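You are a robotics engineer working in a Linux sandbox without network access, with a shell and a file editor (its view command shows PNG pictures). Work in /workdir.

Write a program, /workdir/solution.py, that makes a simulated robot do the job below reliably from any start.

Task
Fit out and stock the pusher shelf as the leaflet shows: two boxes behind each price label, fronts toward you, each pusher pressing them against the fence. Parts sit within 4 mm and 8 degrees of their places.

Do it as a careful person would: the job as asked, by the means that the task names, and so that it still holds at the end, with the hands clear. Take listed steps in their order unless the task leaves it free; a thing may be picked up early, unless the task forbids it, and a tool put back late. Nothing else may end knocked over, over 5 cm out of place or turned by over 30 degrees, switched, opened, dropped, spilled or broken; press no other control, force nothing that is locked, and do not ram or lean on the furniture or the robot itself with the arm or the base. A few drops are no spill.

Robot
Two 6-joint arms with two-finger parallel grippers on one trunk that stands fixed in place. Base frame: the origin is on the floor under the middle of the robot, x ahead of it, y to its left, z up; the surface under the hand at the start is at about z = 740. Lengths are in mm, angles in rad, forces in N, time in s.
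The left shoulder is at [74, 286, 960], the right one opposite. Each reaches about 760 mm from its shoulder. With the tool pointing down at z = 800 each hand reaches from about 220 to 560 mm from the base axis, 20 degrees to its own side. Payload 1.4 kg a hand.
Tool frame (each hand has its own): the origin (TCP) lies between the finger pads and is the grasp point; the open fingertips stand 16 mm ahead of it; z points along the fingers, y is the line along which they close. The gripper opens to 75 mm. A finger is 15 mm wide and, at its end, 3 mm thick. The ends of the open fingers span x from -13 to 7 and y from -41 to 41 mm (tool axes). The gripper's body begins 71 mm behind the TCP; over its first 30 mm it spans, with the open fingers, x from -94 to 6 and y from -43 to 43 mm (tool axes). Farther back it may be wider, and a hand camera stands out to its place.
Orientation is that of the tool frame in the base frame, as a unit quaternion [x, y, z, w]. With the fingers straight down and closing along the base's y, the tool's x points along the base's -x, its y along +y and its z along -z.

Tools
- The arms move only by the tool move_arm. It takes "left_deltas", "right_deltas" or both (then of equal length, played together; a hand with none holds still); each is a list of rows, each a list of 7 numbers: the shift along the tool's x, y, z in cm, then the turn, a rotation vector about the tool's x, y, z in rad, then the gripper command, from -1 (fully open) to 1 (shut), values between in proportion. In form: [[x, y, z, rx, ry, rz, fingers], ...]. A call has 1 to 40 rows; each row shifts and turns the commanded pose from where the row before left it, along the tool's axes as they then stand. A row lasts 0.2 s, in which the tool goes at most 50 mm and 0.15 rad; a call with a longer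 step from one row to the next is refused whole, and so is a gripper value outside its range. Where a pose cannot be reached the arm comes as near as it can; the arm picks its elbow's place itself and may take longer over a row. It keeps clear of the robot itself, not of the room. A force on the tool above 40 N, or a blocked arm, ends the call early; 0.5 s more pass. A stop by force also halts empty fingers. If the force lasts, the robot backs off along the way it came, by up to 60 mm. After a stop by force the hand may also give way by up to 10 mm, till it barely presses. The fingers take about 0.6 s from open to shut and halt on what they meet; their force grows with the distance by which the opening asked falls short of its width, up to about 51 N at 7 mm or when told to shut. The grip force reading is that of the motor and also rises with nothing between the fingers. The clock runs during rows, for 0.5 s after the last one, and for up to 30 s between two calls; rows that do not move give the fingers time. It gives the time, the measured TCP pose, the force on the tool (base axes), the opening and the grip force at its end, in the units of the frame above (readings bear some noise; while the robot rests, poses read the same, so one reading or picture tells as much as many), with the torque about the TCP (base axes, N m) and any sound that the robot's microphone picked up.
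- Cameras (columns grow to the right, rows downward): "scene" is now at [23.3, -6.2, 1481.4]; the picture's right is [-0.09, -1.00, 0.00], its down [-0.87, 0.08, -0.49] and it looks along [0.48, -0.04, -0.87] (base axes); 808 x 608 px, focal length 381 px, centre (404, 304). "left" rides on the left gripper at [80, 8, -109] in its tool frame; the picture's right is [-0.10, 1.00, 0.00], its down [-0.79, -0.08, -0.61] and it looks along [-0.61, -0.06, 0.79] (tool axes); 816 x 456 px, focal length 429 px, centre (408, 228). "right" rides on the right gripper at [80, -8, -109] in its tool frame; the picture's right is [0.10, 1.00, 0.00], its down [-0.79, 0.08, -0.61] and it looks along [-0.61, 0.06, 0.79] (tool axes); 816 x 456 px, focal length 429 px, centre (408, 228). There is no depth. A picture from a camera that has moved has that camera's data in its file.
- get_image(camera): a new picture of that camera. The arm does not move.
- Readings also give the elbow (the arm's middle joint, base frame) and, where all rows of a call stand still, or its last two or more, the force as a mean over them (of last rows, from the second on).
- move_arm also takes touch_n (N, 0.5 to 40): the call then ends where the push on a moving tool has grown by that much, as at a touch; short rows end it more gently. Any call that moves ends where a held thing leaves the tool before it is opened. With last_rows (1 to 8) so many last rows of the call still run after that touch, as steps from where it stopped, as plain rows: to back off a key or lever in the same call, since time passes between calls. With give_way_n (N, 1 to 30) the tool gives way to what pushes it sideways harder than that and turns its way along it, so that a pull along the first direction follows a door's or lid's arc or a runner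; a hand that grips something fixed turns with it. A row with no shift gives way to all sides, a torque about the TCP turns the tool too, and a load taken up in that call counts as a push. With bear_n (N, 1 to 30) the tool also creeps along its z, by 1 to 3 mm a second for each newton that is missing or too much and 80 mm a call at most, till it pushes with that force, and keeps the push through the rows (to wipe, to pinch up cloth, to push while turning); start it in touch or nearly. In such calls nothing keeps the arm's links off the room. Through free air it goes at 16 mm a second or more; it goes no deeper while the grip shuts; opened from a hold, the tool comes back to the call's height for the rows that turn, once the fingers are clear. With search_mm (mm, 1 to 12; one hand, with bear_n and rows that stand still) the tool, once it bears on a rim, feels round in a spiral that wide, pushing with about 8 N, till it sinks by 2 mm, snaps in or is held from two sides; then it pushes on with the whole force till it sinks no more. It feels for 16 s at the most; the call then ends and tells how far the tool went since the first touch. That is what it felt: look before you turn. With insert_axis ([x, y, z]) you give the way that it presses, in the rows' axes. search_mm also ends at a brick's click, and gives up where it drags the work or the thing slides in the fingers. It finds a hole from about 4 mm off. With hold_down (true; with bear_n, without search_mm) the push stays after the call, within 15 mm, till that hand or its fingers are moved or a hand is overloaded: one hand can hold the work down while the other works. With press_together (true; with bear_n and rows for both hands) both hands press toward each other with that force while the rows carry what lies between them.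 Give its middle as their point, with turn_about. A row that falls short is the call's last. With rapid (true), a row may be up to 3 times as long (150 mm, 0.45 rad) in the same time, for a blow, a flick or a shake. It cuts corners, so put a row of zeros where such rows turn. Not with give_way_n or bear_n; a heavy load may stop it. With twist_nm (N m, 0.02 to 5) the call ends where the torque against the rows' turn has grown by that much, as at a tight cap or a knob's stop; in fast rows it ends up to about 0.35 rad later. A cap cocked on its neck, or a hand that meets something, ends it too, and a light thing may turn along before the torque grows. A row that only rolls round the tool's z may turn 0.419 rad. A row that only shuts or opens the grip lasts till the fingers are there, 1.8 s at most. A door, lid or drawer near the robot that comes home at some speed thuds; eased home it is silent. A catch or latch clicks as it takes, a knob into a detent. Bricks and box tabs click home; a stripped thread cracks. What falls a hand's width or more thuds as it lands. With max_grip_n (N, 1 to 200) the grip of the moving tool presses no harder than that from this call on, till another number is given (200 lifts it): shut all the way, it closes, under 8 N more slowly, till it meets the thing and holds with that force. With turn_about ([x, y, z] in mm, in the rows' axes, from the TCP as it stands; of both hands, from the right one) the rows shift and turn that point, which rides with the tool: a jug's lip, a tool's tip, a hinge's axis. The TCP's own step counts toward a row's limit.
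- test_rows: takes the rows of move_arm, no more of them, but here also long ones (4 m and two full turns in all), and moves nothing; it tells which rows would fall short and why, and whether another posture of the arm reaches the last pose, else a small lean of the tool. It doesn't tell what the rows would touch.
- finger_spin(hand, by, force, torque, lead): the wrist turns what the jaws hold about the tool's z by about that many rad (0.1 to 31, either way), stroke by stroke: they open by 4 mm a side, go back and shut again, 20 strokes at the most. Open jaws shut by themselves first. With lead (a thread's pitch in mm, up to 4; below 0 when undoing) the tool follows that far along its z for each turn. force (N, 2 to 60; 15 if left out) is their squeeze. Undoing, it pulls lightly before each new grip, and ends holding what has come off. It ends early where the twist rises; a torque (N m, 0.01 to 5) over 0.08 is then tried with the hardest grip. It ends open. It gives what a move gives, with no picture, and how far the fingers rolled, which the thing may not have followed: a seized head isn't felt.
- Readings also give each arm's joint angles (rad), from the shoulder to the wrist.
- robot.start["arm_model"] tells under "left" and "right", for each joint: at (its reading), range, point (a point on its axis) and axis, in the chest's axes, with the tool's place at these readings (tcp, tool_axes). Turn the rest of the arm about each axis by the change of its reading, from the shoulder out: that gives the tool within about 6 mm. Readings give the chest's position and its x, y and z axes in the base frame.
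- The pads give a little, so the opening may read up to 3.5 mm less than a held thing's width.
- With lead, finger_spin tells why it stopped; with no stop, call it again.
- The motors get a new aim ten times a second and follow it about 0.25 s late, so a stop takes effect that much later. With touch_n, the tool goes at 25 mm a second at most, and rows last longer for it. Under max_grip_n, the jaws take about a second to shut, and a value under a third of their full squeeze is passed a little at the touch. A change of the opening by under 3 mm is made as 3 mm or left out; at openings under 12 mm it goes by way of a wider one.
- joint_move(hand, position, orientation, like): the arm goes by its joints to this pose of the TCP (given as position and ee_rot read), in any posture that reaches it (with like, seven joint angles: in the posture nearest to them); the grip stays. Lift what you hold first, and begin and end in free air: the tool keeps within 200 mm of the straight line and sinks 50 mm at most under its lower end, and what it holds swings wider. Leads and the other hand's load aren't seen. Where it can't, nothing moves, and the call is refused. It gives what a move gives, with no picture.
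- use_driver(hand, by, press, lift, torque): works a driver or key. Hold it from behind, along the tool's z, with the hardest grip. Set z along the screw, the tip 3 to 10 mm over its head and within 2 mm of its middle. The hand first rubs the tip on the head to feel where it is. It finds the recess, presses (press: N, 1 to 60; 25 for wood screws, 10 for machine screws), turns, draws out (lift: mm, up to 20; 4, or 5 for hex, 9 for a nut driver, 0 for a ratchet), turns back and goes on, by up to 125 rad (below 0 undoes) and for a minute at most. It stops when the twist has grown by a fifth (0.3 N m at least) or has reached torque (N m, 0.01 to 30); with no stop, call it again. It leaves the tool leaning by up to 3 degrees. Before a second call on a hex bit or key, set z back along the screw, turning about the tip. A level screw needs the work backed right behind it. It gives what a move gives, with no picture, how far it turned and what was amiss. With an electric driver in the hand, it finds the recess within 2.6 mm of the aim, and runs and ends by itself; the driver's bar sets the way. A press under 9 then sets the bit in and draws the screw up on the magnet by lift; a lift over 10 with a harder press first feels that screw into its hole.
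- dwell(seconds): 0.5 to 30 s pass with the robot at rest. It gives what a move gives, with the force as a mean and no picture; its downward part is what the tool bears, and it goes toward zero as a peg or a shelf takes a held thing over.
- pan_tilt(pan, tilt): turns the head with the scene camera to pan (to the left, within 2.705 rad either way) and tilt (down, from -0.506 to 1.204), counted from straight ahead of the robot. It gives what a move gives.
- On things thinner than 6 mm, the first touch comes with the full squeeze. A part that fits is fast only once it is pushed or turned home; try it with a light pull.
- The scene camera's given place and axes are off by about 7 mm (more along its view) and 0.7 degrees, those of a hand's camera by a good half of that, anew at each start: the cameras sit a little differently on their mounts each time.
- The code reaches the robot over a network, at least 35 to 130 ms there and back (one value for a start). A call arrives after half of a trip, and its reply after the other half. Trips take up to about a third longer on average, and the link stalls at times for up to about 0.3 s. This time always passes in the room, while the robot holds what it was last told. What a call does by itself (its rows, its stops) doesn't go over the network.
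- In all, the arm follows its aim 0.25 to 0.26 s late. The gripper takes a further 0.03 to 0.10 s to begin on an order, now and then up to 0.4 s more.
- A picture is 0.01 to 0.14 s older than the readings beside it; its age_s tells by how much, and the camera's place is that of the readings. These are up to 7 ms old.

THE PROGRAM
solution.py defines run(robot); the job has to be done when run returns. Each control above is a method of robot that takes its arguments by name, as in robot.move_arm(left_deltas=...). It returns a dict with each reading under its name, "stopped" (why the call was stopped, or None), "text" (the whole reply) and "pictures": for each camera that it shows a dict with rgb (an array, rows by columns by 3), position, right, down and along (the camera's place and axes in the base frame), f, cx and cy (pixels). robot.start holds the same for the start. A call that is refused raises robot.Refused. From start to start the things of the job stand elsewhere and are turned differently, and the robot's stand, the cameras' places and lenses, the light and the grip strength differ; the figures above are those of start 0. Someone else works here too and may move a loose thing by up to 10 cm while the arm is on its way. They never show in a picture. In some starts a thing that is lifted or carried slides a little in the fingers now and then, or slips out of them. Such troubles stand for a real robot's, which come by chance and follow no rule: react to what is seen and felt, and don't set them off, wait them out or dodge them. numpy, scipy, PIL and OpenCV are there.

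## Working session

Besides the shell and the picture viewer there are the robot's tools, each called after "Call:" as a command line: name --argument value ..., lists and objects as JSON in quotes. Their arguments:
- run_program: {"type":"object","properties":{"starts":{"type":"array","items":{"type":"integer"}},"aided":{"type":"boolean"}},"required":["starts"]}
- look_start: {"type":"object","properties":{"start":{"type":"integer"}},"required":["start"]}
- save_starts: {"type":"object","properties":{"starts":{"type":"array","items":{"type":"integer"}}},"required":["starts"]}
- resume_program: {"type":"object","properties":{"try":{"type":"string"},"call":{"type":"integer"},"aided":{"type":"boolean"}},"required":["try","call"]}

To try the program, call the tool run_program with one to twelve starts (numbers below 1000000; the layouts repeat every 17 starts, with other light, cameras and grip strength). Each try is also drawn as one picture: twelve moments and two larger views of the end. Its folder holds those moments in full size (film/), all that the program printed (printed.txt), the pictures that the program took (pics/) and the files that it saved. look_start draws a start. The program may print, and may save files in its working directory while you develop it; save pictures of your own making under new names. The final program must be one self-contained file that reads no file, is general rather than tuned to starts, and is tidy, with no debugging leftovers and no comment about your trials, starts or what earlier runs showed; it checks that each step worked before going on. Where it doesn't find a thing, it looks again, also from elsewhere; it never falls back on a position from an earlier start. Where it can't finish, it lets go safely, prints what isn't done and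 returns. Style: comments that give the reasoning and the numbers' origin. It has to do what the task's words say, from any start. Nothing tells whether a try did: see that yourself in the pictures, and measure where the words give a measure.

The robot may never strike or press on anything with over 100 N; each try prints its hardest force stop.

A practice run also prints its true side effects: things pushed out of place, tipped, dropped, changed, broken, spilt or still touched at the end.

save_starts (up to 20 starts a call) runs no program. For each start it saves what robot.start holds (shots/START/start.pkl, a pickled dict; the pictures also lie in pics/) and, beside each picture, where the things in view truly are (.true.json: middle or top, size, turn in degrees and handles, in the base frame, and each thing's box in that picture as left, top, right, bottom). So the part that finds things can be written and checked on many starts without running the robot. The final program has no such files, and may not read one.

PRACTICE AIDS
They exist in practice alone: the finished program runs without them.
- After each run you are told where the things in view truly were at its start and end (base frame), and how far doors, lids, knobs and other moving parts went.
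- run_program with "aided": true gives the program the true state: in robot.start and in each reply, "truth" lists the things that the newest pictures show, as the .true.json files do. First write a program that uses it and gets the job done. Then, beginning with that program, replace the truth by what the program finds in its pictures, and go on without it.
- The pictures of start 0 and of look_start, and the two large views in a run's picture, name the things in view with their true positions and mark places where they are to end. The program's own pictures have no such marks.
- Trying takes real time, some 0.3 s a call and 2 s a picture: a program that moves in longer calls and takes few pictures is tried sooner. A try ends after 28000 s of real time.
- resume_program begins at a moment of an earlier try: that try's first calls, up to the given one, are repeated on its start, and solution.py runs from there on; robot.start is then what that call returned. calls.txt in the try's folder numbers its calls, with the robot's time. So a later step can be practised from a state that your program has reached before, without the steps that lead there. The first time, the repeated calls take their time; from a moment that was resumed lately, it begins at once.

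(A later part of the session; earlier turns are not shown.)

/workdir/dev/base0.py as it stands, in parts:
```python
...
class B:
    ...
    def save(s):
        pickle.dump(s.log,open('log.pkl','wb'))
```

Call:
run_program --starts '[142,143,144,145,146,147,148,149,150,151,152,153]'

```text
start 142: the program ran to its end; ended at 1211 s after 805 calls; force stops 0; side effects: none; picture: runs/044_start142/film.png
truly, at the start (base frame, mm): shelf divider middle [426.0, -339.0, 773.0], turned -88.0 degrees; shelf divider middle [415.0, -406.0, 773.0], turned -91.0 degrees; shelf divider middle [501.0, -449.0, 773.0], turned -89.0 degrees; shelf divider middle [408.0, -548.0, 773.0], turned -101.0 degrees; front fence middle [371.0, -85.0, 763.0], turned -95.0 degrees; rose soap box middle [356.0, 204.0, 781.0], turned -90.0 degrees; rose soap box middle [491.0, 166.0, 781.0], turned -94.0 degrees; tea soap box middle [428.0, 206.0, 781.0], turned -90.0 degrees; tea soap box middle [596.0, 205.0, 781.0], turned 68.0 degrees; plaster box middle [435.0, 356.0, 785.0], turned -76.0 degrees; plaster box middle [621.0, 337.0, 785.0], turned -100.0 degrees; price strip middle [327.0, -62.0, 755.0], turned -90.0 degrees; right pusher middle [456.0, -226.0, 788.0], slid to -0.0 (shut 0.0, open 135.0); middle pusher middle [456.0, -126.0, 788.0], slid to -0.0 (shut 0.0, open 135.0); left pusher middle [456.0, 0.0, 788.0], slid to -0.0 (shut 0.0, open 135.0)
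truly, at the end (base frame, mm): shelf divider middle [530.0, -263.0, 783.0], turned -90.0 degrees; shelf divider middle [529.0, -189.0, 783.0], turned -90.0 degrees; shelf divider middle [530.0, 63.0, 783.0], turned -90.0 degrees; shelf divider middle [530.0, -63.0, 783.0], turned -90.0 degrees; front fence middle [436.0, -101.0, 773.0], turned -90.0 degrees; rose soap box middle [460.0, -3.0, 803.0], turned -90.0 degrees; rose soap box middle [502.0, 1.0, 803.0], turned -90.0 degrees; tea soap box middle [459.0, -125.0, 803.0], turned -90.0 degrees; tea soap box middle [501.0, -125.0, 803.0], turned -90.0 degrees; plaster box middle [458.0, -226.0, 807.0], turned -90.0 degrees; plaster box middle [498.0, -224.0, 807.0], turned -90.0 degrees; price strip middle [415.0, -100.0, 765.0], turned -90.0 degrees
truly, parts that move: right pusher slides from 0 (shut) to 135 (open) mm: -0 at the start, -0 to 135 on the way, 72.4 at the end; middle pusher slides from 0 (shut) to 135 (open) mm: -0 at the start, -0 to 135 on the way, 76.5 at the end; left pusher slides from 0 (shut) to 135 (open) mm: -0 at the start, -0 to 135 on the way, 76.5 at the end
The shelf is fitted out and stocked.

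start 143: the program ran to its end; ended at 1361 s after 904 calls; force stops 0; side effects: none; picture: runs/044_start143/film.png
truly, at the start (base frame, mm): shelf divider middle [576.0, -231.0, 773.0], turned -79.0 degrees; shelf divider middle [571.0, -309.0, 773.0], turned -94.0 degrees; shelf divider middle [472.0, -359.0, 773.0], turned -92.0 degrees; shelf divider middle [530.0, -443.0, 773.0], turned -66.0 degrees; front fence middle [426.0, -33.0, 763.0], turned -92.0 degrees; rose soap box middle [359.0, 276.0, 781.0], turned -76.0 degrees; rose soap box middle [536.0, 297.0, 781.0], turned -83.0 degrees; tea soap box middle [445.0, 286.0, 781.0], turned -80.0 degrees; tea soap box middle [709.0, 312.0, 781.0], turned -117.0 degrees; plaster box middle [399.0, 421.0, 785.0], turned -89.0 degrees; plaster box middle [579.0, 429.0, 785.0], turned -95.0 degrees; price strip middle [337.0, -26.0, 755.0], turned 87.0 degrees; right pusher middle [506.0, -126.0, 788.0], slid to -0.0 (shut 0.0, open 135.0); middle pusher middle [506.0, -26.0, 788.0], slid to -0.0 (shut 0.0, open 135.0); left pusher middle [506.0, 100.0, 788.0], slid to -0.0 (shut 0.0, open 135.0)
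truly, at the end (base frame, mm): shelf divider middle [579.0, -163.0, 783.0], turned -90.0 degrees; shelf divider middle [580.0, -89.0, 783.0], turned -90.0 degrees; shelf divider middle [580.0, 163.0, 783.0], turned 90.0 degrees; shelf divider middle [580.0, 36.0, 783.0], turned -90.0 degrees; front fence middle [486.0, 0.0, 773.0], turned -90.0 degrees; rose soap box middle [509.0, 98.0, 803.0], turned -90.0 degrees; rose soap box middle [552.0, 97.0, 803.0], turned -90.0 degrees; tea soap box middle [509.0, -24.0, 803.0], turned -90.0 degrees; tea soap box middle [551.0, -29.0, 803.0], turned -90.0 degrees; plaster box middle [508.0, -129.0, 807.0], turned -90.0 degrees; plaster box middle [548.0, -124.0, 807.0], turned -90.0 degrees; price strip middle [465.0, 0.0, 765.0], turned -90.0 degrees
truly, parts that move: right pusher slides from 0 (shut) to 135 (open) mm: -0 at the start, -0 to 135 on the way, 72.4 at the end; middle pusher slides from 0 (shut) to 135 (open) mm: -0 at the start, -0 to 135 on the way, 76.5 at the end; left pusher slides from 0 (shut) to 135 (open) mm: -0 at the start, -0 to 135 on the way, 76.5 at the end
The shelf is fitted out and stocked.

start 144: the program ran to its end; ended at 1166 s after 764 calls; force stops 0; side effects: none; picture: runs/044_start144/film.png
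truly, at the start (base frame, mm): shelf divider middle [410.0, -288.0, 773.0], turned -76.0 degrees; shelf divider middle [415.0, -355.0, 773.0], turned -83.0 degrees; shelf divider middle [385.0, -421.0, 773.0], turned -95.0 degrees; shelf divider middle [524.0, -506.0, 773.0], turned -95.0 degrees; front fence middle [311.0, -70.0, 763.0], turned -95.0 degrees; rose soap box middle [269.0, 175.0, 781.0], turned 18.0 degrees; rose soap box middle [439.0, 220.0, 781.0], turned -82.0 degrees; tea soap box middle [370.0, 235.0, 781.0], turned -88.0 degrees; tea soap box middle [552.0, 225.0, 781.0], turned 29.0 degrees; plaster box middle [297.0, 292.0, 785.0], turned -67.0 degrees; plaster box middle [531.0, 331.0, 785.0], turned 66.0 degrees; price strip middle [263.0, -75.0, 755.0], turned -92.0 degrees; left pusher middle [406.0, 50.0, 788.0], slid to -0.0 (shut 0.0, open 135.0); right pusher middle [406.0, -176.0, 788.0], slid to -0.0 (shut 0.0, open 135.0); middle pusher middle [406.0, -76.0, 788.0], slid to -0.0 (shut 0.0, open 135.0)
truly, at the end (base frame, mm): shelf divider middle [480.0, -213.0, 783.0], turned -90.0 degrees; shelf divider middle [480.0, -13.0, 783.0], turned -90.0 degrees; shelf divider middle [480.0, -139.0, 783.0], turned -90.0 degrees; shelf divider middle [480.0, 113.0, 783.0], turned -90.0 degrees; front fence middle [386.0, -51.0, 773.0], turned -90.0 degrees; rose soap box middle [410.0, 48.0, 803.0], turned -90.0 degrees; rose soap box middle [452.0, 47.0, 803.0], turned -90.0 degrees; tea soap box middle [452.0, -76.0, 803.0], turned -90.0 degrees; tea soap box middle [409.0, -79.0, 803.0], turned -90.0 degrees; plaster box middle [448.0, -176.0, 807.0], turned -90.0 degrees; plaster box middle [408.0, -176.0, 807.0], turned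 -90.0 degrees; price strip middle [365.0, -50.0, 765.0], turned -90.0 degrees
truly, parts that move: left pusher slides from 0 (shut) to 135 (open) mm: -0 at the start, -0 to 135 on the way, 76.5 at the end; right pusher slides from 0 (shut) to 135 (open) mm: -0 at the start, -0 to 135 on the way, 72.4 at the end; middle pusher slides from 0 (shut) to 135 (open) mm: -0 at the start, -0 to 135 on the way, 76.5 at the end
The shelf is fitted out and stocked.

start 145: the program ran to its end; ended at 885 s after 447 calls; force stops 0; side effects: none; picture: runs/044_start145/film.png
truly, at the start (base frame, mm): shelf divider middle [435.0, -228.0, 773.0], turned -98.0 degrees; shelf divider middle [441.0, -289.0, 773.0], turned -91.0 degrees; shelf divider middle [342.0, -354.0, 773.0], turned -99.0 degrees; shelf divider middle [450.0, -465.0, 773.0], turned -122.0 degrees; front fence middle [316.0, -29.0, 763.0], turned -90.0 degrees; rose soap box middle [271.0, 301.0, 781.0], turned -94.0 degrees; rose soap box middle [443.0, 293.0, 781.0], turned 120.0 degrees; tea soap box middle [346.0, 292.0, 781.0], turned 94.0 degrees; tea soap box middle [600.0, 311.0, 781.0], turned -75.0 degrees; plaster box middle [290.0, 445.0, 785.0], turned -90.0 degrees; plaster box middle [571.0, 448.0, 785.0], turned -55.0 degrees; price strip middle [239.0, -61.0, 755.0], turned 86.0 degrees; right pusher middle [406.0, -126.0, 788.0], slid to -0.0 (shut 0.0, open 135.0); middle pusher middle [406.0, -26.0, 788.0], slid to -0.0 (shut 0.0, open 135.0); left pusher middle [406.0, 100.0, 788.0], slid to -0.0 (shut 0.0, open 135.0)
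truly, at the end (base frame, mm): shelf divider middle [480.0, 163.0, 783.0], turned -90.0 degrees; shelf divider middle [480.0, -89.0, 783.0], turned -90.0 degrees; shelf divider middle [480.0, -163.0, 783.0], turned -90.0 degrees; shelf divider middle [480.0, 37.0, 783.0], turned -90.0 degrees; front fence middle [357.0, -5.0, 760.0], turned -90.0 degrees; rose soap box middle [271.0, 301.0, 781.0], turned -94.0 degrees; rose soap box middle [443.0, 293.0, 781.0], turned 120.0 degrees; tea soap box middle [346.0, 292.0, 781.0], turned 94.0 degrees; tea soap box middle [600.0, 311.0, 781.0], turned -75.0 degrees; plaster box middle [290.0, 445.0, 785.0], turned -90.0 degrees; plaster box middle [571.0, 448.0, 785.0], turned -55.0 degrees; price strip middle [239.0, -61.0, 755.0], turned 86.0 degrees
truly, parts that move: right pusher slides from 0 (shut) to 135 (open) mm: -0 at the start, -0 to -0 on the way, -0 at the end; middle pusher slides from 0 (shut) to 135 (open) mm: -0 at the start, -0 to -0 on the way, -0 at the end; left pusher slides from 0 (shut) to 135 (open) mm: -0 at the start, -0 to -0 on the way, -0 at the end
fence: the fence has slipped out of the fingers
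looking round: not found standing on the table: fence
looking round: not found standing on the table: fence
looking round: not found standing on the table: fence
Not done: fence, price strip, lock the rose pusher, lock the tea pusher, lock the plaster pusher, front tea box, front plaster box, front rose box, back tea box, back plaster box, back rose box, release the rose pusher, release the tea pusher, release the plaster pusher

start 146: the program ran to its end; ended at 1319 s after 849 calls; force stops 0; side effects: none; picture: runs/044_start146/film.png
truly, at the start (base frame, mm): shelf divider middle [469.0, -314.0, 773.0], turned -94.0 degrees; shelf divider middle [527.0, -397.0, 773.0], turned -72.0 degrees; shelf divider middle [494.0, -476.0, 773.0], turned -88.0 degrees; shelf divider middle [559.0, -563.0, 773.0], turned -70.0 degrees; front fence middle [406.0, -99.0, 763.0], turned -82.0 degrees; rose soap box middle [378.0, 149.0, 781.0], turned -106.0 degrees; rose soap box middle [552.0, 197.0, 781.0], turned -80.0 degrees; tea soap box middle [469.0, 182.0, 781.0], turned -94.0 degrees; tea soap box middle [651.0, 233.0, 781.0], turned 94.0 degrees; plaster box middle [469.0, 351.0, 785.0], turned 169.0 degrees; plaster box middle [562.0, 340.0, 785.0], turned -98.0 degrees; price strip middle [325.0, -217.0, 755.0], turned 88.0 degrees; middle pusher middle [506.0, -126.0, 788.0], slid to -0.0 (shut 0.0, open 135.0); right pusher middle [506.0, -226.0, 788.0], slid to -0.0 (shut 0.0, open 135.0); left pusher middle [506.0, 0.0, 788.0], slid to -0.0 (shut 0.0, open 135.0)
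truly, at the end (base frame, mm): shelf divider middle [580.0, -189.0, 783.0], turned -90.0 degrees; shelf divider middle [580.0, 63.0, 783.0], turned -90.0 degrees; shelf divider middle [580.0, -63.0, 783.0], turned -90.0 degrees; shelf divider middle [580.0, -263.0, 783.0], turned -90.0 degrees; front fence middle [486.0, -101.0, 773.0], turned -90.0 degrees; rose soap box middle [509.0, 2.0, 803.0], turned -90.0 degrees; rose soap box middle [551.0, 2.0, 803.0], turned -90.0 degrees; tea soap box middle [509.0, -125.0, 803.0], turned -90.0 degrees; tea soap box middle [551.0, -126.0, 803.0], turned -90.0 degrees; plaster box middle [508.0, -225.0, 807.0], turned -90.0 degrees; plaster box middle [548.0, -226.0, 807.0], turned -90.0 degrees; price strip middle [465.0, -100.0, 765.0], turned -90.0 degrees
truly, parts that move: middle pusher slides from 0 (shut) to 135 (open) mm: -0 at the start, -0 to 134.8 on the way, 76.5 at the end; right pusher slides from 0 (shut) to 135 (open) mm: -0 at the start, -0 to 135 on the way, 72.4 at the end; left pusher slides from 0 (shut) to 135 (open) mm: -0 at the start, -0 to 135 on the way, 76.5 at the end
The shelf is fitted out and stocked.

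start 147: the program ran to its end; ended at 1424 s after 936 calls; force stops 0; side effects: none; picture: runs/044_start147/film.png
truly, at the start (base frame, mm): shelf divider middle [460.0, -208.0, 773.0], turned -92.0 degrees; shelf divider middle [495.0, -247.0, 773.0], turned -93.0 degrees; shelf divider middle [451.0, -305.0, 773.0], turned -102.0 degrees; shelf divider middle [505.0, -381.0, 773.0], turned -99.0 degrees; front fence middle [407.0, 22.0, 763.0], turned -85.0 degrees; rose soap box middle [364.0, 312.0, 781.0], turned -105.0 degrees; rose soap box middle [548.0, 319.0, 781.0], turned -96.0 degrees; tea soap box middle [455.0, 322.0, 781.0], turned -75.0 degrees; tea soap box middle [668.0, 318.0, 781.0], turned -13.0 degrees; plaster box middle [365.0, 475.0, 785.0], turned -60.0 degrees; plaster box middle [534.0, 455.0, 785.0], turned -63.0 degrees; price strip middle [332.0, 39.0, 755.0], turned -91.0 degrees; right pusher middle [506.0, -76.0, 788.0], slid to -0.0 (shut 0.0, open 135.0); middle pusher middle [506.0, 24.0, 788.0], slid to -0.0 (shut 0.0, open 135.0); left pusher middle [506.0, 150.0, 788.0], slid to -0.0 (shut 0.0, open 135.0)
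truly, at the end (base frame, mm): shelf divider middle [580.0, 87.0, 783.0], turned 90.0 degrees; shelf divider middle [579.0, -113.0, 783.0], turned -90.0 degrees; shelf divider middle [580.0, 213.0, 783.0], turned 90.0 degrees; shelf divider middle [580.0, -39.0, 783.0], turned -90.0 degrees; front fence middle [486.0, 50.0, 773.0], turned -90.0 degrees; rose soap box middle [551.0, 153.0, 803.0], turned -90.0 degrees; rose soap box middle [509.0, 150.0, 803.0], turned -90.0 degrees; tea soap box middle [518.0, 22.0, 803.0], turned -89.0 degrees; tea soap box middle [595.0, 23.0, 803.0], turned -89.0 degrees; plaster box middle [508.0, -75.0, 807.0], turned -90.0 degrees; plaster box middle [548.0, -75.0, 807.0], turned -90.0 degrees; price strip middle [465.0, 50.0, 765.0], turned -90.0 degrees
truly, parts that move: right pusher slides from 0 (shut) to 135 (open) mm: -0 at the start, -0 to 135 on the way, 72.4 at the end; middle pusher slides from 0 (shut) to 135 (open) mm: -0 at the start, -0 to 134.9 on the way, 134.5 at the end; left pusher slides from 0 (shut) to 135 (open) mm: -0 at the start, -0 to 135 on the way, 76.5 at the end
release the rose pusher: the pusher is still locked
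release the tea pusher: the boxes have not moved up to the fence
The shelf is fitted out and stocked.

start 148: the program ran to its end; ended at 1338 s after 874 calls; force stops 0; side effects: none; picture: runs/044_start148/film.png
truly, at the start (base frame, mm): shelf divider middle [379.0, -240.0, 773.0], turned -78.0 degrees; shelf divider middle [392.0, -305.0, 773.0], turned -83.0 degrees; shelf divider middle [460.0, -363.0, 773.0], turned -88.0 degrees; shelf divider middle [344.0, -434.0, 773.0], turned -76.0 degrees; front fence middle [319.0, 3.0, 763.0], turned -90.0 degrees; rose soap box middle [262.0, 284.0, 781.0], turned -72.0 degrees; rose soap box middle [444.0, 269.0, 781.0], turned -84.0 degrees; tea soap box middle [368.0, 297.0, 781.0], turned -97.0 degrees; tea soap box middle [560.0, 371.0, 781.0], turned 115.0 degrees; plaster box middle [295.0, 451.0, 785.0], turned -110.0 degrees; plaster box middle [394.0, 449.0, 785.0], turned 26.0 degrees; price strip middle [260.0, 17.0, 755.0], turned 79.0 degrees; left pusher middle [406.0, 100.0, 788.0], slid to -0.0 (shut 0.0, open 135.0); right pusher middle [406.0, -126.0, 788.0], slid to -0.0 (shut 0.0, open 135.0); middle pusher middle [406.0, -26.0, 788.0], slid to -0.0 (shut 0.0, open 135.0); leaflet middle [760.0, 63.0, 873.0], turned -71.0 degrees
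truly, at the end (base frame, mm): shelf divider middle [479.0, -163.0, 783.0], turned -90.0 degrees; shelf divider middle [480.0, -89.0, 783.0], turned -90.0 degrees; shelf divider middle [480.0, 37.0, 783.0], turned -90.0 degrees; shelf divider middle [480.0, 163.0, 783.0], turned 90.0 degrees; front fence middle [386.0, -1.0, 773.0], turned -90.0 degrees; rose soap box middle [452.0, 99.0, 803.0], turned -90.0 degrees; rose soap box middle [409.0, 98.0, 803.0], turned -90.0 degrees; tea soap box middle [451.0, -28.0, 803.0], turned -90.0 degrees; tea soap box middle [409.0, -28.0, 803.0], turned -90.0 degrees; plaster box middle [448.0, -125.0, 807.0], turned -90.0 degrees; plaster box middle [408.0, -124.0, 807.0], turned -90.0 degrees; price strip middle [365.0, 0.0, 765.0], turned -90.0 degrees
truly, parts that move: left pusher slides from 0 (shut) to 135 (open) mm: -0 at the start, -0 to 135 on the way, 76.5 at the end; right pusher slides from 0 (shut) to 135 (open) mm: -0 at the start, -0 to 135 on the way, 72.4 at the end; middle pusher slides from 0 (shut) to 135 (open) mm: -0 at the start, -0 to 135 on the way, 76.5 at the end
front rose box: the rose is not where it was
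The shelf is fitted out and stocked.

start 149: the program ran to its end; ended at 1122 s after 773 calls; force stops 0; side effects: none; picture: runs/044_start149/film.png
truly, at the start (base frame, mm): shelf divider middle [423.0, -276.0, 773.0], turned -84.0 degrees; shelf divider middle [413.0, -325.0, 773.0], turned -92.0 degrees; shelf divider middle [421.0, -410.0, 773.0], turned -105.0 degrees; shelf divider middle [252.0, -491.0, 773.0], turned -92.0 degrees; front fence middle [265.0, -46.0, 763.0], turned -88.0 degrees; rose soap box middle [252.0, 217.0, 781.0], turned -92.0 degrees; rose soap box middle [384.0, 210.0, 781.0], turned -91.0 degrees; tea soap box middle [323.0, 230.0, 781.0], turned -92.0 degrees; tea soap box middle [498.0, 257.0, 781.0], turned 2.0 degrees; plaster box middle [210.0, 339.0, 785.0], turned -85.0 degrees; plaster box middle [282.0, 387.0, 785.0], turned -115.0 degrees; price strip middle [222.0, -129.0, 755.0], turned -88.0 degrees; right pusher middle [356.0, -176.0, 788.0], slid to -0.0 (shut 0.0, open 135.0); left pusher middle [356.0, 50.0, 788.0], slid to -0.0 (shut 0.0, open 135.0); middle pusher middle [356.0, -76.0, 788.0], slid to -0.0 (shut 0.0, open 135.0); leaflet middle [688.0, -49.0, 873.0], turned -93.0 degrees
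truly, at the end (base frame, mm): shelf divider middle [430.0, -213.0, 783.0], turned -90.0 degrees; shelf divider middle [430.0, -13.0, 783.0], turned -90.0 degrees; shelf divider middle [430.0, 113.0, 783.0], turned -90.0 degrees; shelf divider middle [430.0, -139.0, 783.0], turned -90.0 degrees; front fence middle [336.0, -50.0, 773.0], turned -90.0 degrees; rose soap box middle [359.0, 49.0, 803.0], turned -90.0 degrees; rose soap box middle [402.0, 48.0, 803.0], turned -90.0 degrees; tea soap box middle [401.0, -74.0, 803.0], turned -90.0 degrees; tea soap box middle [359.0, -78.0, 803.0], turned -90.0 degrees; plaster box middle [398.0, -178.0, 807.0], turned -90.0 degrees; plaster box middle [358.0, -177.0, 807.0], turned -90.0 degrees; price strip middle [315.0, -50.0, 765.0], turned -90.0 degrees
truly, parts that move: right pusher slides from 0 (shut) to 135 (open) mm: -0 at the start, -0 to 135 on the way, 72.4 at the end; left pusher slides from 0 (shut) to 135 (open) mm: -0 at the start, -0 to 135 on the way, 76.5 at the end; middle pusher slides from 0 (shut) to 135 (open) mm: -0 at the start, -0 to 135 on the way, 76.5 at the end
back tea box: the tea is not where it was
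The shelf is fitted out and stocked.

start 150: the program ran to its end; ended at 1492 s after 931 calls; force stops 0; side effects: none; picture: runs/044_start150/film.png
truly, at the start (base frame, mm): shelf divider middle [436.0, -138.0, 773.0], turned -87.0 degrees; shelf divider middle [428.0, -197.0, 773.0], turned -76.0 degrees; shelf divider middle [395.0, -261.0, 773.0], turned -94.0 degrees; shelf divider middle [448.0, -340.0, 773.0], turned -114.0 degrees; front fence middle [367.0, 90.0, 763.0], turned -94.0 degrees; rose soap box middle [356.0, 361.0, 781.0], turned -95.0 degrees; rose soap box middle [497.0, 391.0, 781.0], turned -86.0 degrees; tea soap box middle [420.0, 367.0, 781.0], turned -90.0 degrees; tea soap box middle [663.0, 441.0, 781.0], turned 104.0 degrees; plaster box middle [420.0, 527.0, 785.0], turned 150.0 degrees; plaster box middle [519.0, 521.0, 785.0], turned -117.0 degrees; price strip middle [286.0, 44.0, 755.0], turned 91.0 degrees; left pusher middle [456.0, 200.0, 788.0], slid to -0.0 (shut 0.0, open 135.0); right pusher middle [456.0, -26.0, 788.0], slid to -0.0 (shut 0.0, open 135.0); middle pusher middle [456.0, 74.0, 788.0], slid to -0.0 (shut 0.0, open 135.0)
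truly, at the end (base frame, mm): shelf divider middle [530.0, 263.0, 783.0], turned -90.0 degrees; shelf divider middle [530.0, -63.0, 783.0], turned -90.0 degrees; shelf divider middle [530.0, 137.0, 783.0], turned 90.0 degrees; shelf divider middle [530.0, 11.0, 783.0], turned -90.0 degrees; front fence middle [436.0, 100.0, 773.0], turned -90.0 degrees; rose soap box middle [502.0, 199.0, 803.0], turned -90.0 degrees; rose soap box middle [459.0, 200.0, 803.0], turned -90.0 degrees; tea soap box middle [459.0, 75.0, 803.0], turned -90.0 degrees; tea soap box middle [502.0, 74.0, 803.0], turned -90.0 degrees; plaster box middle [458.0, -28.0, 807.0], turned -90.0 degrees; plaster box middle [498.0, -23.0, 807.0], turned -90.0 degrees; price strip middle [415.0, 100.0, 765.0], turned -90.0 degrees
truly, parts that move: left pusher slides from 0 (shut) to 135 (open) mm: -0 at the start, -0 to 135 on the way, 76.5 at the end; right pusher slides from 0 (shut) to 135 (open) mm: -0 at the start, -0 to 135 on the way, 72.4 at the end; middle pusher slides from 0 (shut) to 135 (open) mm: -0 at the start, -0 to 135 on the way, 76.5 at the end
back tea box: the fingers met something
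The shelf is fitted out and stocked.

start 151: the program ran to its end; ended at 1395 s after 872 calls; force stops 0; side effects: none; picture: runs/044_start151/film.png
truly, at the start (base frame, mm): shelf divider middle [444.0, -190.0, 773.0], turned -85.0 degrees; shelf divider middle [494.0, -260.0, 773.0], turned -94.0 degrees; shelf divider middle [338.0, -315.0, 773.0], turned -89.0 degrees; shelf divider middle [311.0, -392.0, 773.0], turned -99.0 degrees; front fence middle [313.0, 114.0, 763.0], turned -90.0 degrees; rose soap box middle [247.0, 232.0, 781.0], turned -92.0 degrees; rose soap box middle [472.0, 341.0, 781.0], turned -84.0 degrees; tea soap box middle [376.0, 320.0, 781.0], turned 103.0 degrees; tea soap box middle [558.0, 330.0, 781.0], turned -67.0 degrees; plaster box middle [322.0, 474.0, 785.0], turned 159.0 degrees; plaster box middle [483.0, 505.0, 785.0], turned -101.0 degrees; price strip middle [267.0, -121.0, 755.0], turned 87.0 degrees; right pusher middle [406.0, -76.0, 788.0], slid to -0.0 (shut 0.0, open 135.0); left pusher middle [406.0, 150.0, 788.0], slid to -0.0 (shut 0.0, open 135.0); middle pusher middle [406.0, 24.0, 788.0], slid to -0.0 (shut 0.0, open 135.0)
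truly, at the end (base frame, mm): shelf divider middle [480.0, -39.0, 783.0], turned -90.0 degrees; shelf divider middle [480.0, 87.0, 783.0], turned -90.0 degrees; shelf divider middle [480.0, 213.0, 783.0], turned 90.0 degrees; shelf divider middle [479.0, -113.0, 783.0], turned -90.0 degrees; front fence middle [386.0, 49.0, 773.0], turned -90.0 degrees; rose soap box middle [410.0, 149.0, 803.0], turned -90.0 degrees; rose soap box middle [452.0, 148.0, 803.0], turned -90.0 degrees; tea soap box middle [409.0, 22.0, 803.0], turned -90.0 degrees; tea soap box middle [451.0, 21.0, 803.0], turned -90.0 degrees; plaster box middle [408.0, -77.0, 807.0], turned -90.0 degrees; plaster box middle [448.0, -77.0, 807.0], turned -90.0 degrees; price strip middle [365.0, 50.0, 765.0], turned -90.0 degrees
truly, parts that move: right pusher slides from 0 (shut) to 135 (open) mm: -0 at the start, -0 to 135 on the way, 72.4 at the end; left pusher slides from 0 (shut) to 135 (open) mm: -0 at the start, -0 to 134.9 on the way, 76.5 at the end; middle pusher slides from 0 (shut) to 135 (open) mm: -0 at the start, -0 to 135 on the way, 76.5 at the end
The shelf is fitted out and stocked.

start 152: the program ran to its end; ended at 1459 s after 960 calls; force stops 0; side effects: none; picture: runs/044_start152/film.png
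truly, at the start (base frame, mm): shelf divider middle [556.0, -300.0, 773.0], turned -90.0 degrees; shelf divider middle [523.0, -355.0, 773.0], turned -105.0 degrees; shelf divider middle [577.0, -470.0, 773.0], turned -98.0 degrees; front fence middle [422.0, 17.0, 763.0], turned -90.0 degrees; rose soap box middle [372.0, 252.0, 781.0], turned -86.0 degrees; rose soap box middle [540.0, 315.0, 781.0], turned -89.0 degrees; tea soap box middle [459.0, 282.0, 781.0], turned 66.0 degrees; tea soap box middle [715.0, 287.0, 781.0], turned 87.0 degrees; plaster box middle [460.0, 452.0, 785.0], turned -124.0 degrees; plaster box middle [619.0, 385.0, 785.0], turned -122.0 degrees; price strip middle [362.0, -164.0, 755.0], turned -80.0 degrees; right pusher middle [506.0, -126.0, 788.0], slid to -0.0 (shut 0.0, open 135.0); middle pusher middle [506.0, -26.0, 788.0], slid to -0.0 (shut 0.0, open 135.0); left pusher middle [506.0, 100.0, 788.0], slid to -0.0 (shut 0.0, open 135.0)
truly, at the end (base frame, mm): shelf divider middle [579.0, -163.0, 783.0], turned -90.0 degrees; shelf divider middle [580.0, -89.0, 783.0], turned -90.0 degrees; shelf divider middle [580.0, 163.0, 783.0], turned 90.0 degrees; shelf divider middle [580.0, 36.0, 783.0], turned -90.0 degrees; front fence middle [486.0, 0.0, 773.0], turned -90.0 degrees; rose soap box middle [510.0, 102.0, 803.0], turned -90.0 degrees; rose soap box middle [552.0, 97.0, 803.0], turned -90.0 degrees; tea soap box middle [509.0, -27.0, 803.0], turned -90.0 degrees; tea soap box middle [551.0, -26.0, 803.0], turned -90.0 degrees; plaster box middle [508.0, -129.0, 807.0], turned -90.0 degrees; plaster box middle [548.0, -124.0, 807.0], turned -90.0 degrees; price strip middle [465.0, 0.0, 765.0], turned -90.0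 degrees
truly, parts that move: right pusher slides from 0 (shut) to 135 (open) mm: -0 at the start, -0 to 134.9 on the way, 72.4 at the end; middle pusher slides from 0 (shut) to 135 (open) mm: -0 at the start, -0 to 135 on the way, 76.5 at the end; left pusher slides from 0 (shut) to 135 (open) mm: -0 at the start, -0 to 135 on the way, 76.5 at the end
back plaster box: the plaster has swung round in the fingers
release the tea pusher: the pusher is still locked
The shelf is fitted out and stocked.

start 153: the program ran to its end; ended at 1263 s after 826 calls; force stops 0; side effects: none; picture: runs/044_start153/film.png
truly, at the start (base frame, mm): shelf divider middle [461.0, -290.0, 773.0], turned -95.0 degrees; shelf divider middle [360.0, -353.0, 773.0], turned -80.0 degrees; shelf divider middle [430.0, -412.0, 773.0], turned -87.0 degrees; shelf divider middle [427.0, -508.0, 773.0], turned -80.0 degrees; front fence middle [381.0, -72.0, 763.0], turned -89.0 degrees; rose soap box middle [302.0, 168.0, 781.0], turned -88.0 degrees; rose soap box middle [491.0, 240.0, 781.0], turned -101.0 degrees; tea soap box middle [377.0, 250.0, 781.0], turned -82.0 degrees; tea soap box middle [641.0, 254.0, 781.0], turned 92.0 degrees; plaster box middle [431.0, 363.0, 785.0], turned -84.0 degrees; plaster box middle [555.0, 397.0, 785.0], turned -116.0 degrees; price strip middle [314.0, -143.0, 755.0], turned -95.0 degrees; right pusher middle [456.0, -176.0, 788.0], slid to -0.0 (shut 0.0, open 135.0); middle pusher middle [456.0, -76.0, 788.0], slid to -0.0 (shut 0.0, open 135.0); left pusher middle [456.0, 50.0, 788.0], slid to -0.0 (shut 0.0, open 135.0)
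truly, at the end (base frame, mm): shelf divider middle [530.0, -13.0, 783.0], turned -90.0 degrees; shelf divider middle [529.0, -213.0, 783.0], turned -90.0 degrees; shelf divider middle [530.0, -139.0, 783.0], turned -90.0 degrees; shelf divider middle [530.0, 113.0, 783.0], turned -90.0 degrees; front fence middle [436.0, -50.0, 773.0], turned -90.0 degrees; rose soap box middle [459.0, 48.0, 803.0], turned -90.0 degrees; rose soap box middle [502.0, 50.0, 803.0], turned -90.0 degrees; tea soap box middle [459.0, -77.0, 803.0], turned -90.0 degrees; tea soap box middle [501.0, -76.0, 803.0], turned -90.0 degrees; plaster box middle [458.0, -176.0, 807.0], turned -90.0 degrees; plaster box middle [498.0, -173.0, 807.0], turned -90.0 degrees; price strip middle [415.0, -50.0, 765.0], turned -90.0 degrees
truly, parts that move: right pusher slides from 0 (shut) to 135 (open) mm: -0 at the start, -0 to 135 on the way, 72.4 at the end; middle pusher slides from 0 (shut) to 135 (open) mm: -0 at the start, -0 to 134.9 on the way, 76.5 at the end; left pusher slides from 0 (shut) to 135 (open) mm: -0 at the start, -0 to 135 on the way, 76.5 at the end
back tea box: the fingers met something
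The shelf is fitted out and stocked.
```

View /workdir/runs/044_start147/film.png

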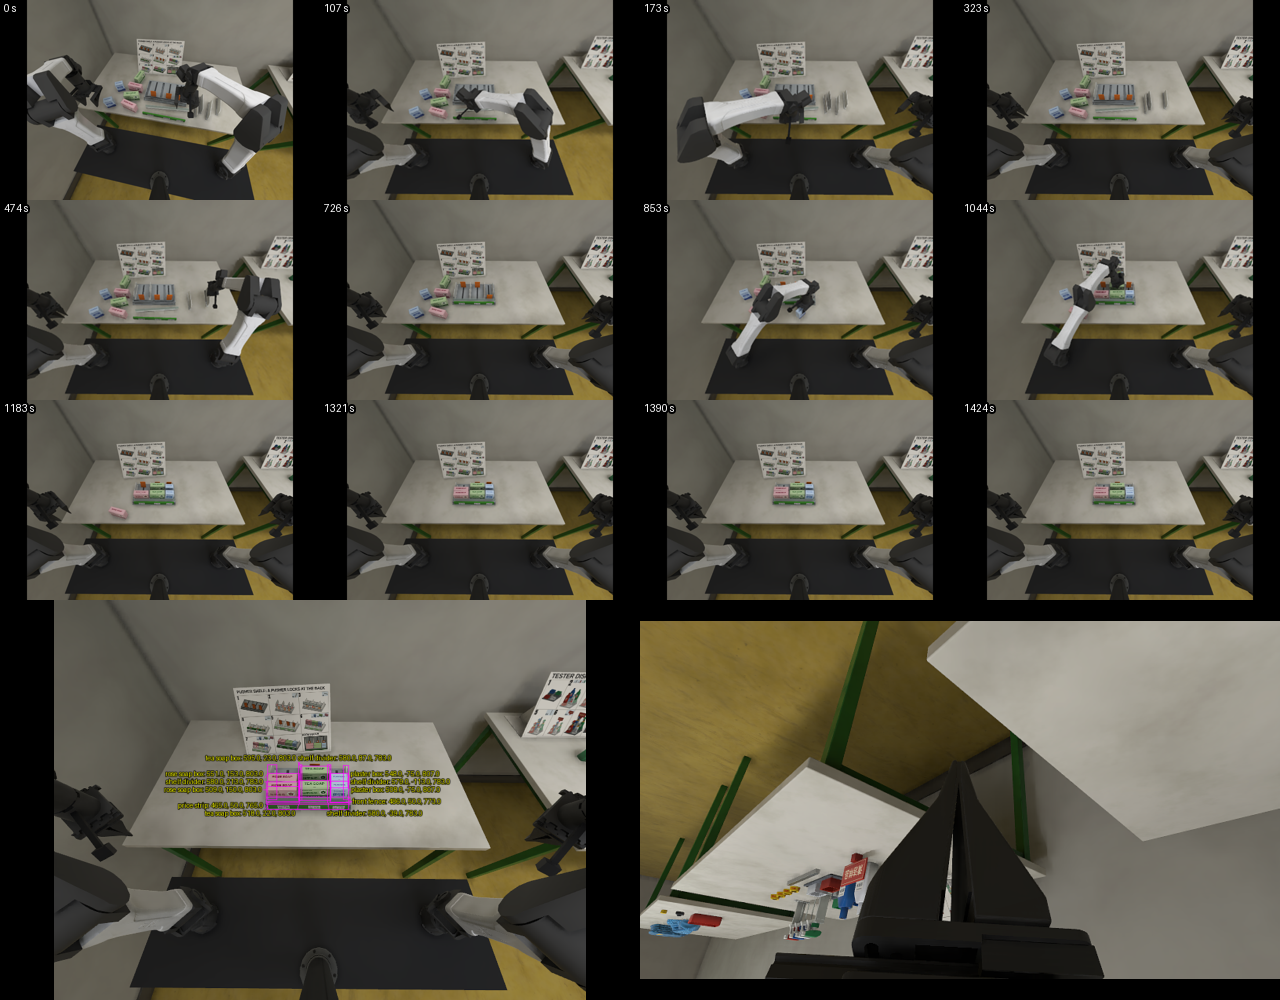

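View /workdir/runs/044_start145/film.png

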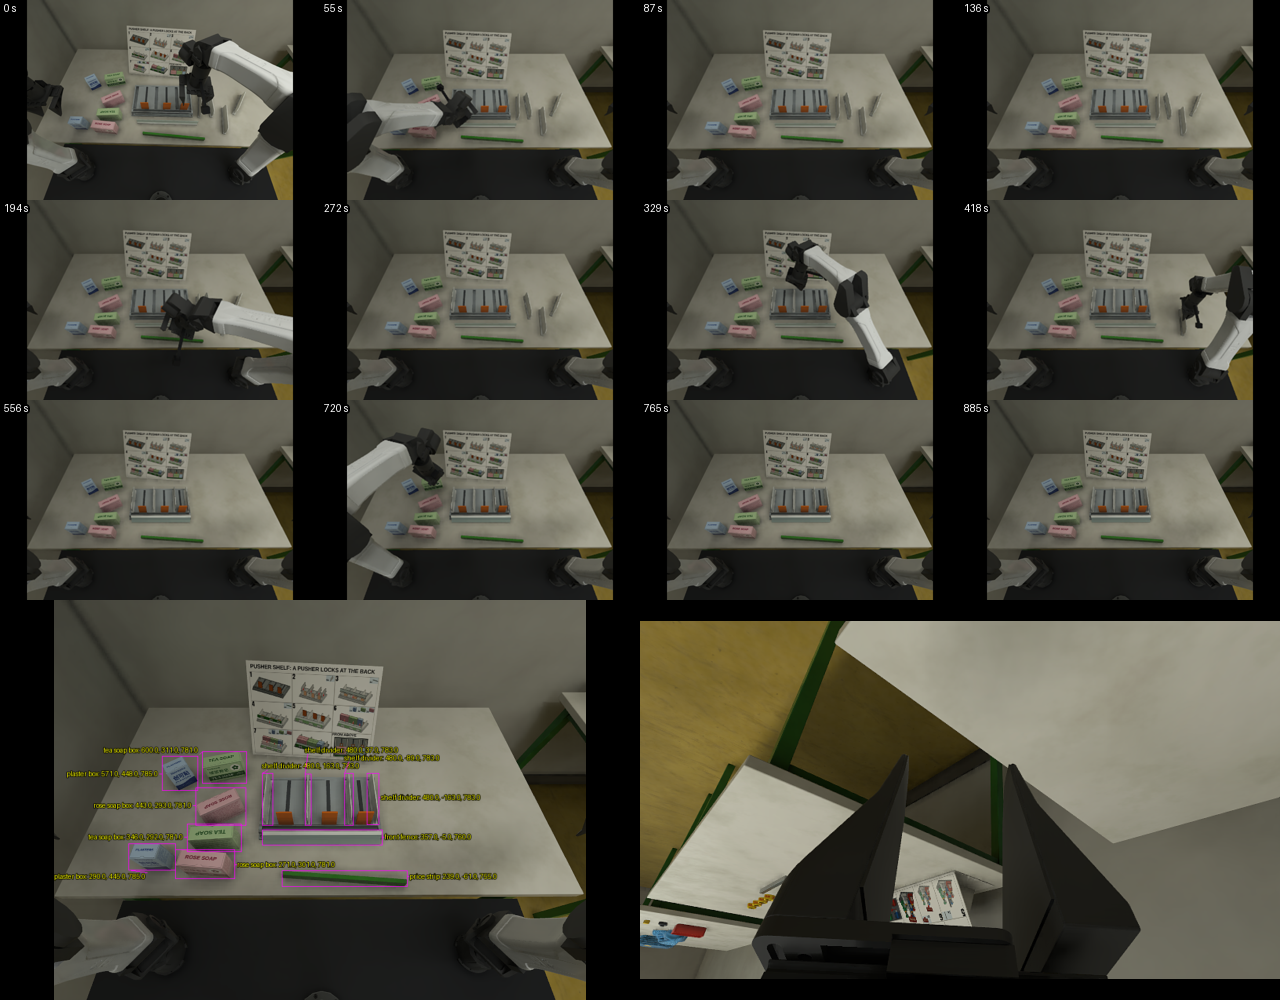

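```bash
cd /workdir; sed -n 1,135p src/f_finding.py; ls runs/044_start147/pics | tail -32 | tr '\n' ' '
```

```text
# ------------------------------------------------------------------ finding things

KIT = {"strip": 1, "rose": 2, "tea": 2, "plaster": 2, "fence": 1, "divider": 4}    # plainest first
FOUND = 0.38                                    # real things rate 0.42 to 0.8, clutter up to 0.36
MATCHED = 0.36                                  # edges that lie at random match up to about 0.3
UNMOVED = 0.1                                   # bonus of the place at which a thing was before

# Logarithms of red and of blue over green, measured against the table's colour.
TINTS = {"grey": (0, 0), "shelf": (-0.055, 0.08), "fence": (-0.07, 0.02), "pusher": (0.66, -0.9),
         "rose": (0.19, 0.1), "tea": (-0.155, -0.21), "plaster": (-0.13, 0.17), "strip": (-0.7, -0.88)}


def tint(rgb):
    log = np.log(np.maximum(rgb, 3))
    return log[..., [0, 2]] - log[..., 1:2]


@functools.cache
def edge_samples(kind):
    """Points on a shape's edges, with the edge's direction and the normals of the two faces that
    meet there. Short edges get more than their share, since they tell where a long thing ends."""
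    rows = []
    for solid in SHAPES[kind].solids:
        part = Shape([solid])
        for a, b in part.corners[part.edges]:
            faces = part.planes[np.abs(part.planes @ np.c_[np.r_[a, 1], np.r_[b, 1]]).max(1) < 1e-3, :3]
            count = int(np.sqrt(np.linalg.norm(b - a)) / 1.6)
            rows += [(a + (b - a) * (k + 0.5) / count, b - a, *faces[:2]) for k in range(count)]
    return tuple(np.array(column, np.float32) for column in zip(*rows))


class Finder:
    """Searches a picture, of about 2 mm a pixel, for things that stand on the table."""

    def __init__(self, view):
        self.view, self.field = view, view.edge_field(0.8)
        view.hidden[[0, -1]] = view.hidden[:, [0, -1]] = True   # stands for all outside the picture
        self.grid = np.indices(view.size).T.reshape(-1, 2)
        x, y, _ = view.on_level(self.grid, TABLE).T
        ahead = (np.abs(x - 480) < 220) & (np.abs(y) < 500) & ~view.hidden.ravel()     # mostly table
        tints = tint(cv2.GaussianBlur(view.image, (0, 0), 0.8))
        tints -= np.median(tints.reshape(-1, 2)[ahead], 0)
        nearest = np.argmin([((tints - np.float32(t)) ** 2).sum(-1) for t in TINTS.values()], 0)
        self.tinted = {kind: (nearest == k) & ~view.hidden for k, kind in enumerate(TINTS)}
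        self.tinted["divider"] = self.tinted["leaflet"] = nearest <= 2
        self.tinted |= {"fallen " + item: self.tinted[item] for item in KIT}

    def lookup(self, image, uv):
        u, v = np.moveaxis((uv + 0.5).astype(int).clip(0, self.view.size - 1), -1, 0)
        return image[v, u]

    def colour_share(self, kind, poses, taken):
        """How much of a thing has its colour at each pose. Dividers are as grey as the table; for
        them the table beside the foot is looked at too, which rules out the table's edge and legs."""
        across, up = {"fence": ([0], [0.6]), "divider": ([-2.5, 0, 2.5], [0, 1])}.get(kind, ([-0.6, 0.6], [1]))
        points = block(np.linspace(-0.9, 0.9, 7), across, up) * SHAPES[kind].high
        uv = self.view.pixels(put_all(poses, points))
        shown = ~self.lookup(self.view.hidden, uv)
        right = self.lookup(self.tinted[kind] | (taken & (kind == "divider")), uv)
        return (right & shown).sum(1) / np.maximum(shown.sum(1), 0.7 * len(points))

    def edge_share(self, kind, poses, taken):
        """How well a thing's edges show at each pose, leaving out the pixels already taken."""
        X, along, *faces = edge_samples(kind)
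        M = (inv(self.view.T) @ poses).astype(np.float32)
        P, along = put_all(M, X), along @ np.swapaxes(M[:, :3, :3], 1, 2)
        eye = inv(M)[:, :3, 3]
        facing = np.maximum(*(eye @ n.T - (n * X).sum(1) for n in faces)) > 0
        flat = P[..., :2] / np.maximum(P[..., 2:], 1)
        uv, tangent = self.view.centre + self.view.f * flat, along[..., :2] - flat * along[..., 2:]
        strength = -(self.lookup(self.field, uv) * doubled(tangent)).sum(-1) / ((tangent ** 2).sum(-1) + 1)
        counted = facing & ~self.lookup(taken, uv)
        return (strength * counted).sum(1) / np.maximum(counted.sum(1), 0.7 * facing.sum(1))

    def proposals(self, kind, taken, inside):
        """Poses at which an edge in the picture is the middle of one of the thing's top edges."""
        shape = SHAPES[kind]
        near = cv2.dilate(self.tinted[kind].astype(np.uint8), np.ones((5, 5))) > 0
        at = self.grid[((np.linalg.norm(self.field, axis=2) > 0.3) & near & ~taken).ravel()]
        angle = np.arctan2(*self.lookup(self.field, at).T[::-1]) / 2
        a, b = (self.view.on_level(at + k * np.c_[-np.sin(angle), np.cos(angle)], TABLE + shape.high[2])
                for k in (0, 1))
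        lines = standing(a[:, 0], a[:, 1], np.arctan2(*(b - a).T[1::-1]) % np.pi - np.pi)[inside(a)]
        sides = shape.corners[shape.corners[:, 2] == shape.high[2], 1]
        offsets = (sides.min(), sides.max()) if np.ptp(sides) > 5 else [sides.mean()]
        return np.vstack([lines @ turn(2, k * 3.5 / shape.high[0]) @ shift(y=-offset)
                          for k in range(-3, 4) for offset in offsets])

    def rate(self, thing, known, taken):
        """Fit a thing to the picture, and rate it by its edges and its colour."""
        view, camera = self.view, (self.view.T, self.view.C)
        thing.C, view.C = spread((6, 3, 0), (0, 0, 3)), spread(0.3, 0.05)
        match = fit(view, [thing], known + [thing], (2, 1.2, 0.7))[0][0]
        view.T, view.C = camera
        edges, colour = (share(thing.kind, thing.T[None], taken)[0] for share in (self.edge_share, self.colour_share))
        return np.sqrt(max(match * edges * colour, 0))

    def search(self, kind, known, inside, earlier=()):
        """The rating of the best place for one more thing of this kind, and the thing there.
        `inside` tells at which points it may stand. One of the `earlier` things may come back,
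        with a bonus for being where it was."""
        view, tips = self.view, np.outer([-1, 1], [SHAPES[kind].high[0], 0, 0])
        taken = view.hidden | view.cover(solids_of(known), 1)
        poses = self.proposals(kind, taken, inside)
        colours = in_parts(lambda part: self.colour_share(kind, part, taken), poses)
        poses, colours = poses[colours > 0.4], colours[colours > 0.4]
        scores = colours ** 2 * in_parts(lambda part: self.edge_share(kind, part, taken), poses)
        found = [(self.rate(Thing(kind, old.T), known, taken) + UNMOVED, old) for old in earlier]
        for _ in range(min(len(poses), 6)):
            thing = Thing(kind, poses[scores.argmax()])
            scores[np.abs(put_all(poses, tips) - put(thing.T, tips)).max((1, 2)) < 9] = -1
            found.append((self.rate(thing, known, taken), thing))
        return max(found, key=lambda rated: rated[0], default=(0.0, None))

    def shelf(self):
        """The shelf, from its three orange pushers, or None. A wooden floor has their colour too."""
        _, _, stats, centres = cv2.connectedComponentsWithStats(
            cv2.morphologyEx(self.tinted["pusher"].astype(np.uint8), cv2.MORPH_OPEN, np.ones((5, 5))))
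        points = self.view.on_level(centres[1:][np.argsort(-stats[1:, cv2.CC_STAT_AREA])], TABLE + 58)
        points = points[(np.abs(points[:, :2] - [480, 0]) < [230, 450]).all(1)][:12]
        ys = np.array(list(LANES.values()))
        for left, middle, right in itertools.permutations(points, 3):
            T = standing(*middle[:2], np.arctan2(*(left - right)[1::-1]) - np.pi / 2) @ shift(-PUSHER_X, -ys[1])
            if np.abs(put(T, block([PUSHER_X], ys, [58])) - [left, middle, right]).max() < 12:
                shelf = Thing("shelf", T)
                if locate(self.view, shelf, [shelf], 12, 3)[0] > 0.45:
                    return Thing("shelf", shelf.T)
        return None

    def pusher_travel(self, rest):
        """How far back a pusher stands from its pose at rest, or None if it is hidden. Seen from
        the front, the top of its plate is the last orange along its track."""
        travels = np.arange(-10, PUSHER_LOCK + 20)
905_left.json 905_left.png 916_scene.json 916_scene.png 919_left.json 919_left.png 923_left.json 923_left.png 927_left.json 927_left.png 933_scene.json 933_scene.png 939_left.json 939_left.png 947_scene.json 947_scene.png 951_left.json 951_left.png 954_left.json 954_left.png 957_left.json 957_left.png 960_scene.json 960_scene.png 965_right.json 965_right.png 974_scene.json 974_scene.png 977_right.json 977_right.png 980_scene.json 980_scene.png 
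```

```bash
cd /workdir && sed -n 132,150p src/f_finding.py; python3 - <<'EOF'
from PIL import Image
import glob
R='runs/044_start147/pics/'
ims=[Image.open(R+f'{n}_scene.png').crop((330,200,510,350)).resize((540,450),Image.LANCZOS) for n in (933,947,960,980)]
W=Image.new('RGB',(1632,450+456*2+0))
for k,i in enumerate(ims[:3]): W.paste(i,(k*544,0))
for k,n in enumerate((939,951,954,957)): W.paste(Image.open(R+f'{n}_left.png').rotate(180),(k%2*816,450+k//2*456))
W.save('/tmp/a.png')
EOF
ls runs/044_start145/pics | tail -64 | grep png | tr '\n' ' '; cat runs/044_start145/fault.txt; cat runs/044_start147/fault.txt
```

```text
    def pusher_travel(self, rest):
        """How far back a pusher stands from its pose at rest, or None if it is hidden. Seen from
        the front, the top of its plate is the last orange along its track."""
        travels = np.arange(-10, PUSHER_LOCK + 20)
        tops = put_all(rest @ shift(travels), block([0], (-10, 0, 10), [SHAPES["pusher"].high[2]]))
        orange = self.lookup(self.tinted["pusher"], self.view.pixels(tops)).mean(1) > 0.5
        return float(np.clip(travels[orange].max() - 3, 0, PUSHER_LOCK)) if orange.sum() > 1 else None


def facing(view, thing, things):
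    """1 if the thing's front is where its pose has it, -1 if opposite, 0 if this picture can't tell."""
    def shown(x, y, z):
        points = put(thing.T, block(x, y, z))
        uv = view.pixels(points)
        seen = view.shows(uv) & (view.cast(uv, things)[0] > put(inv(view.T), points)[:, 2] - 2)
        return sample(view.image, uv), seen

    (long, half, top), eye = thing.shape.high, put(inv(thing.T), view.T[:3, 3])
    side = np.sign(eye[1])
320_right.png 327_left.png 333_right.png 340_left.png 346_right.png 351_right.png 357_left.png 362_right.png 368_left.png 374_right.png 380_scene.png 383_right.png 388_left.png 393_right.png 399_left.png 404_right.png 408_right.png 414_left.png 419_right.png 424_left.png 429_right.png 436_scene.png 439_right.png 444_left.png 449_right.png 454_left.png 460_right.png 464_right.png 469_left.png 475_right.png 481_left.png 486_right.png cat: runs/044_start145/fault.txt: No such file or directory
cat: runs/044_start147/fault.txt: No such file or directory
```

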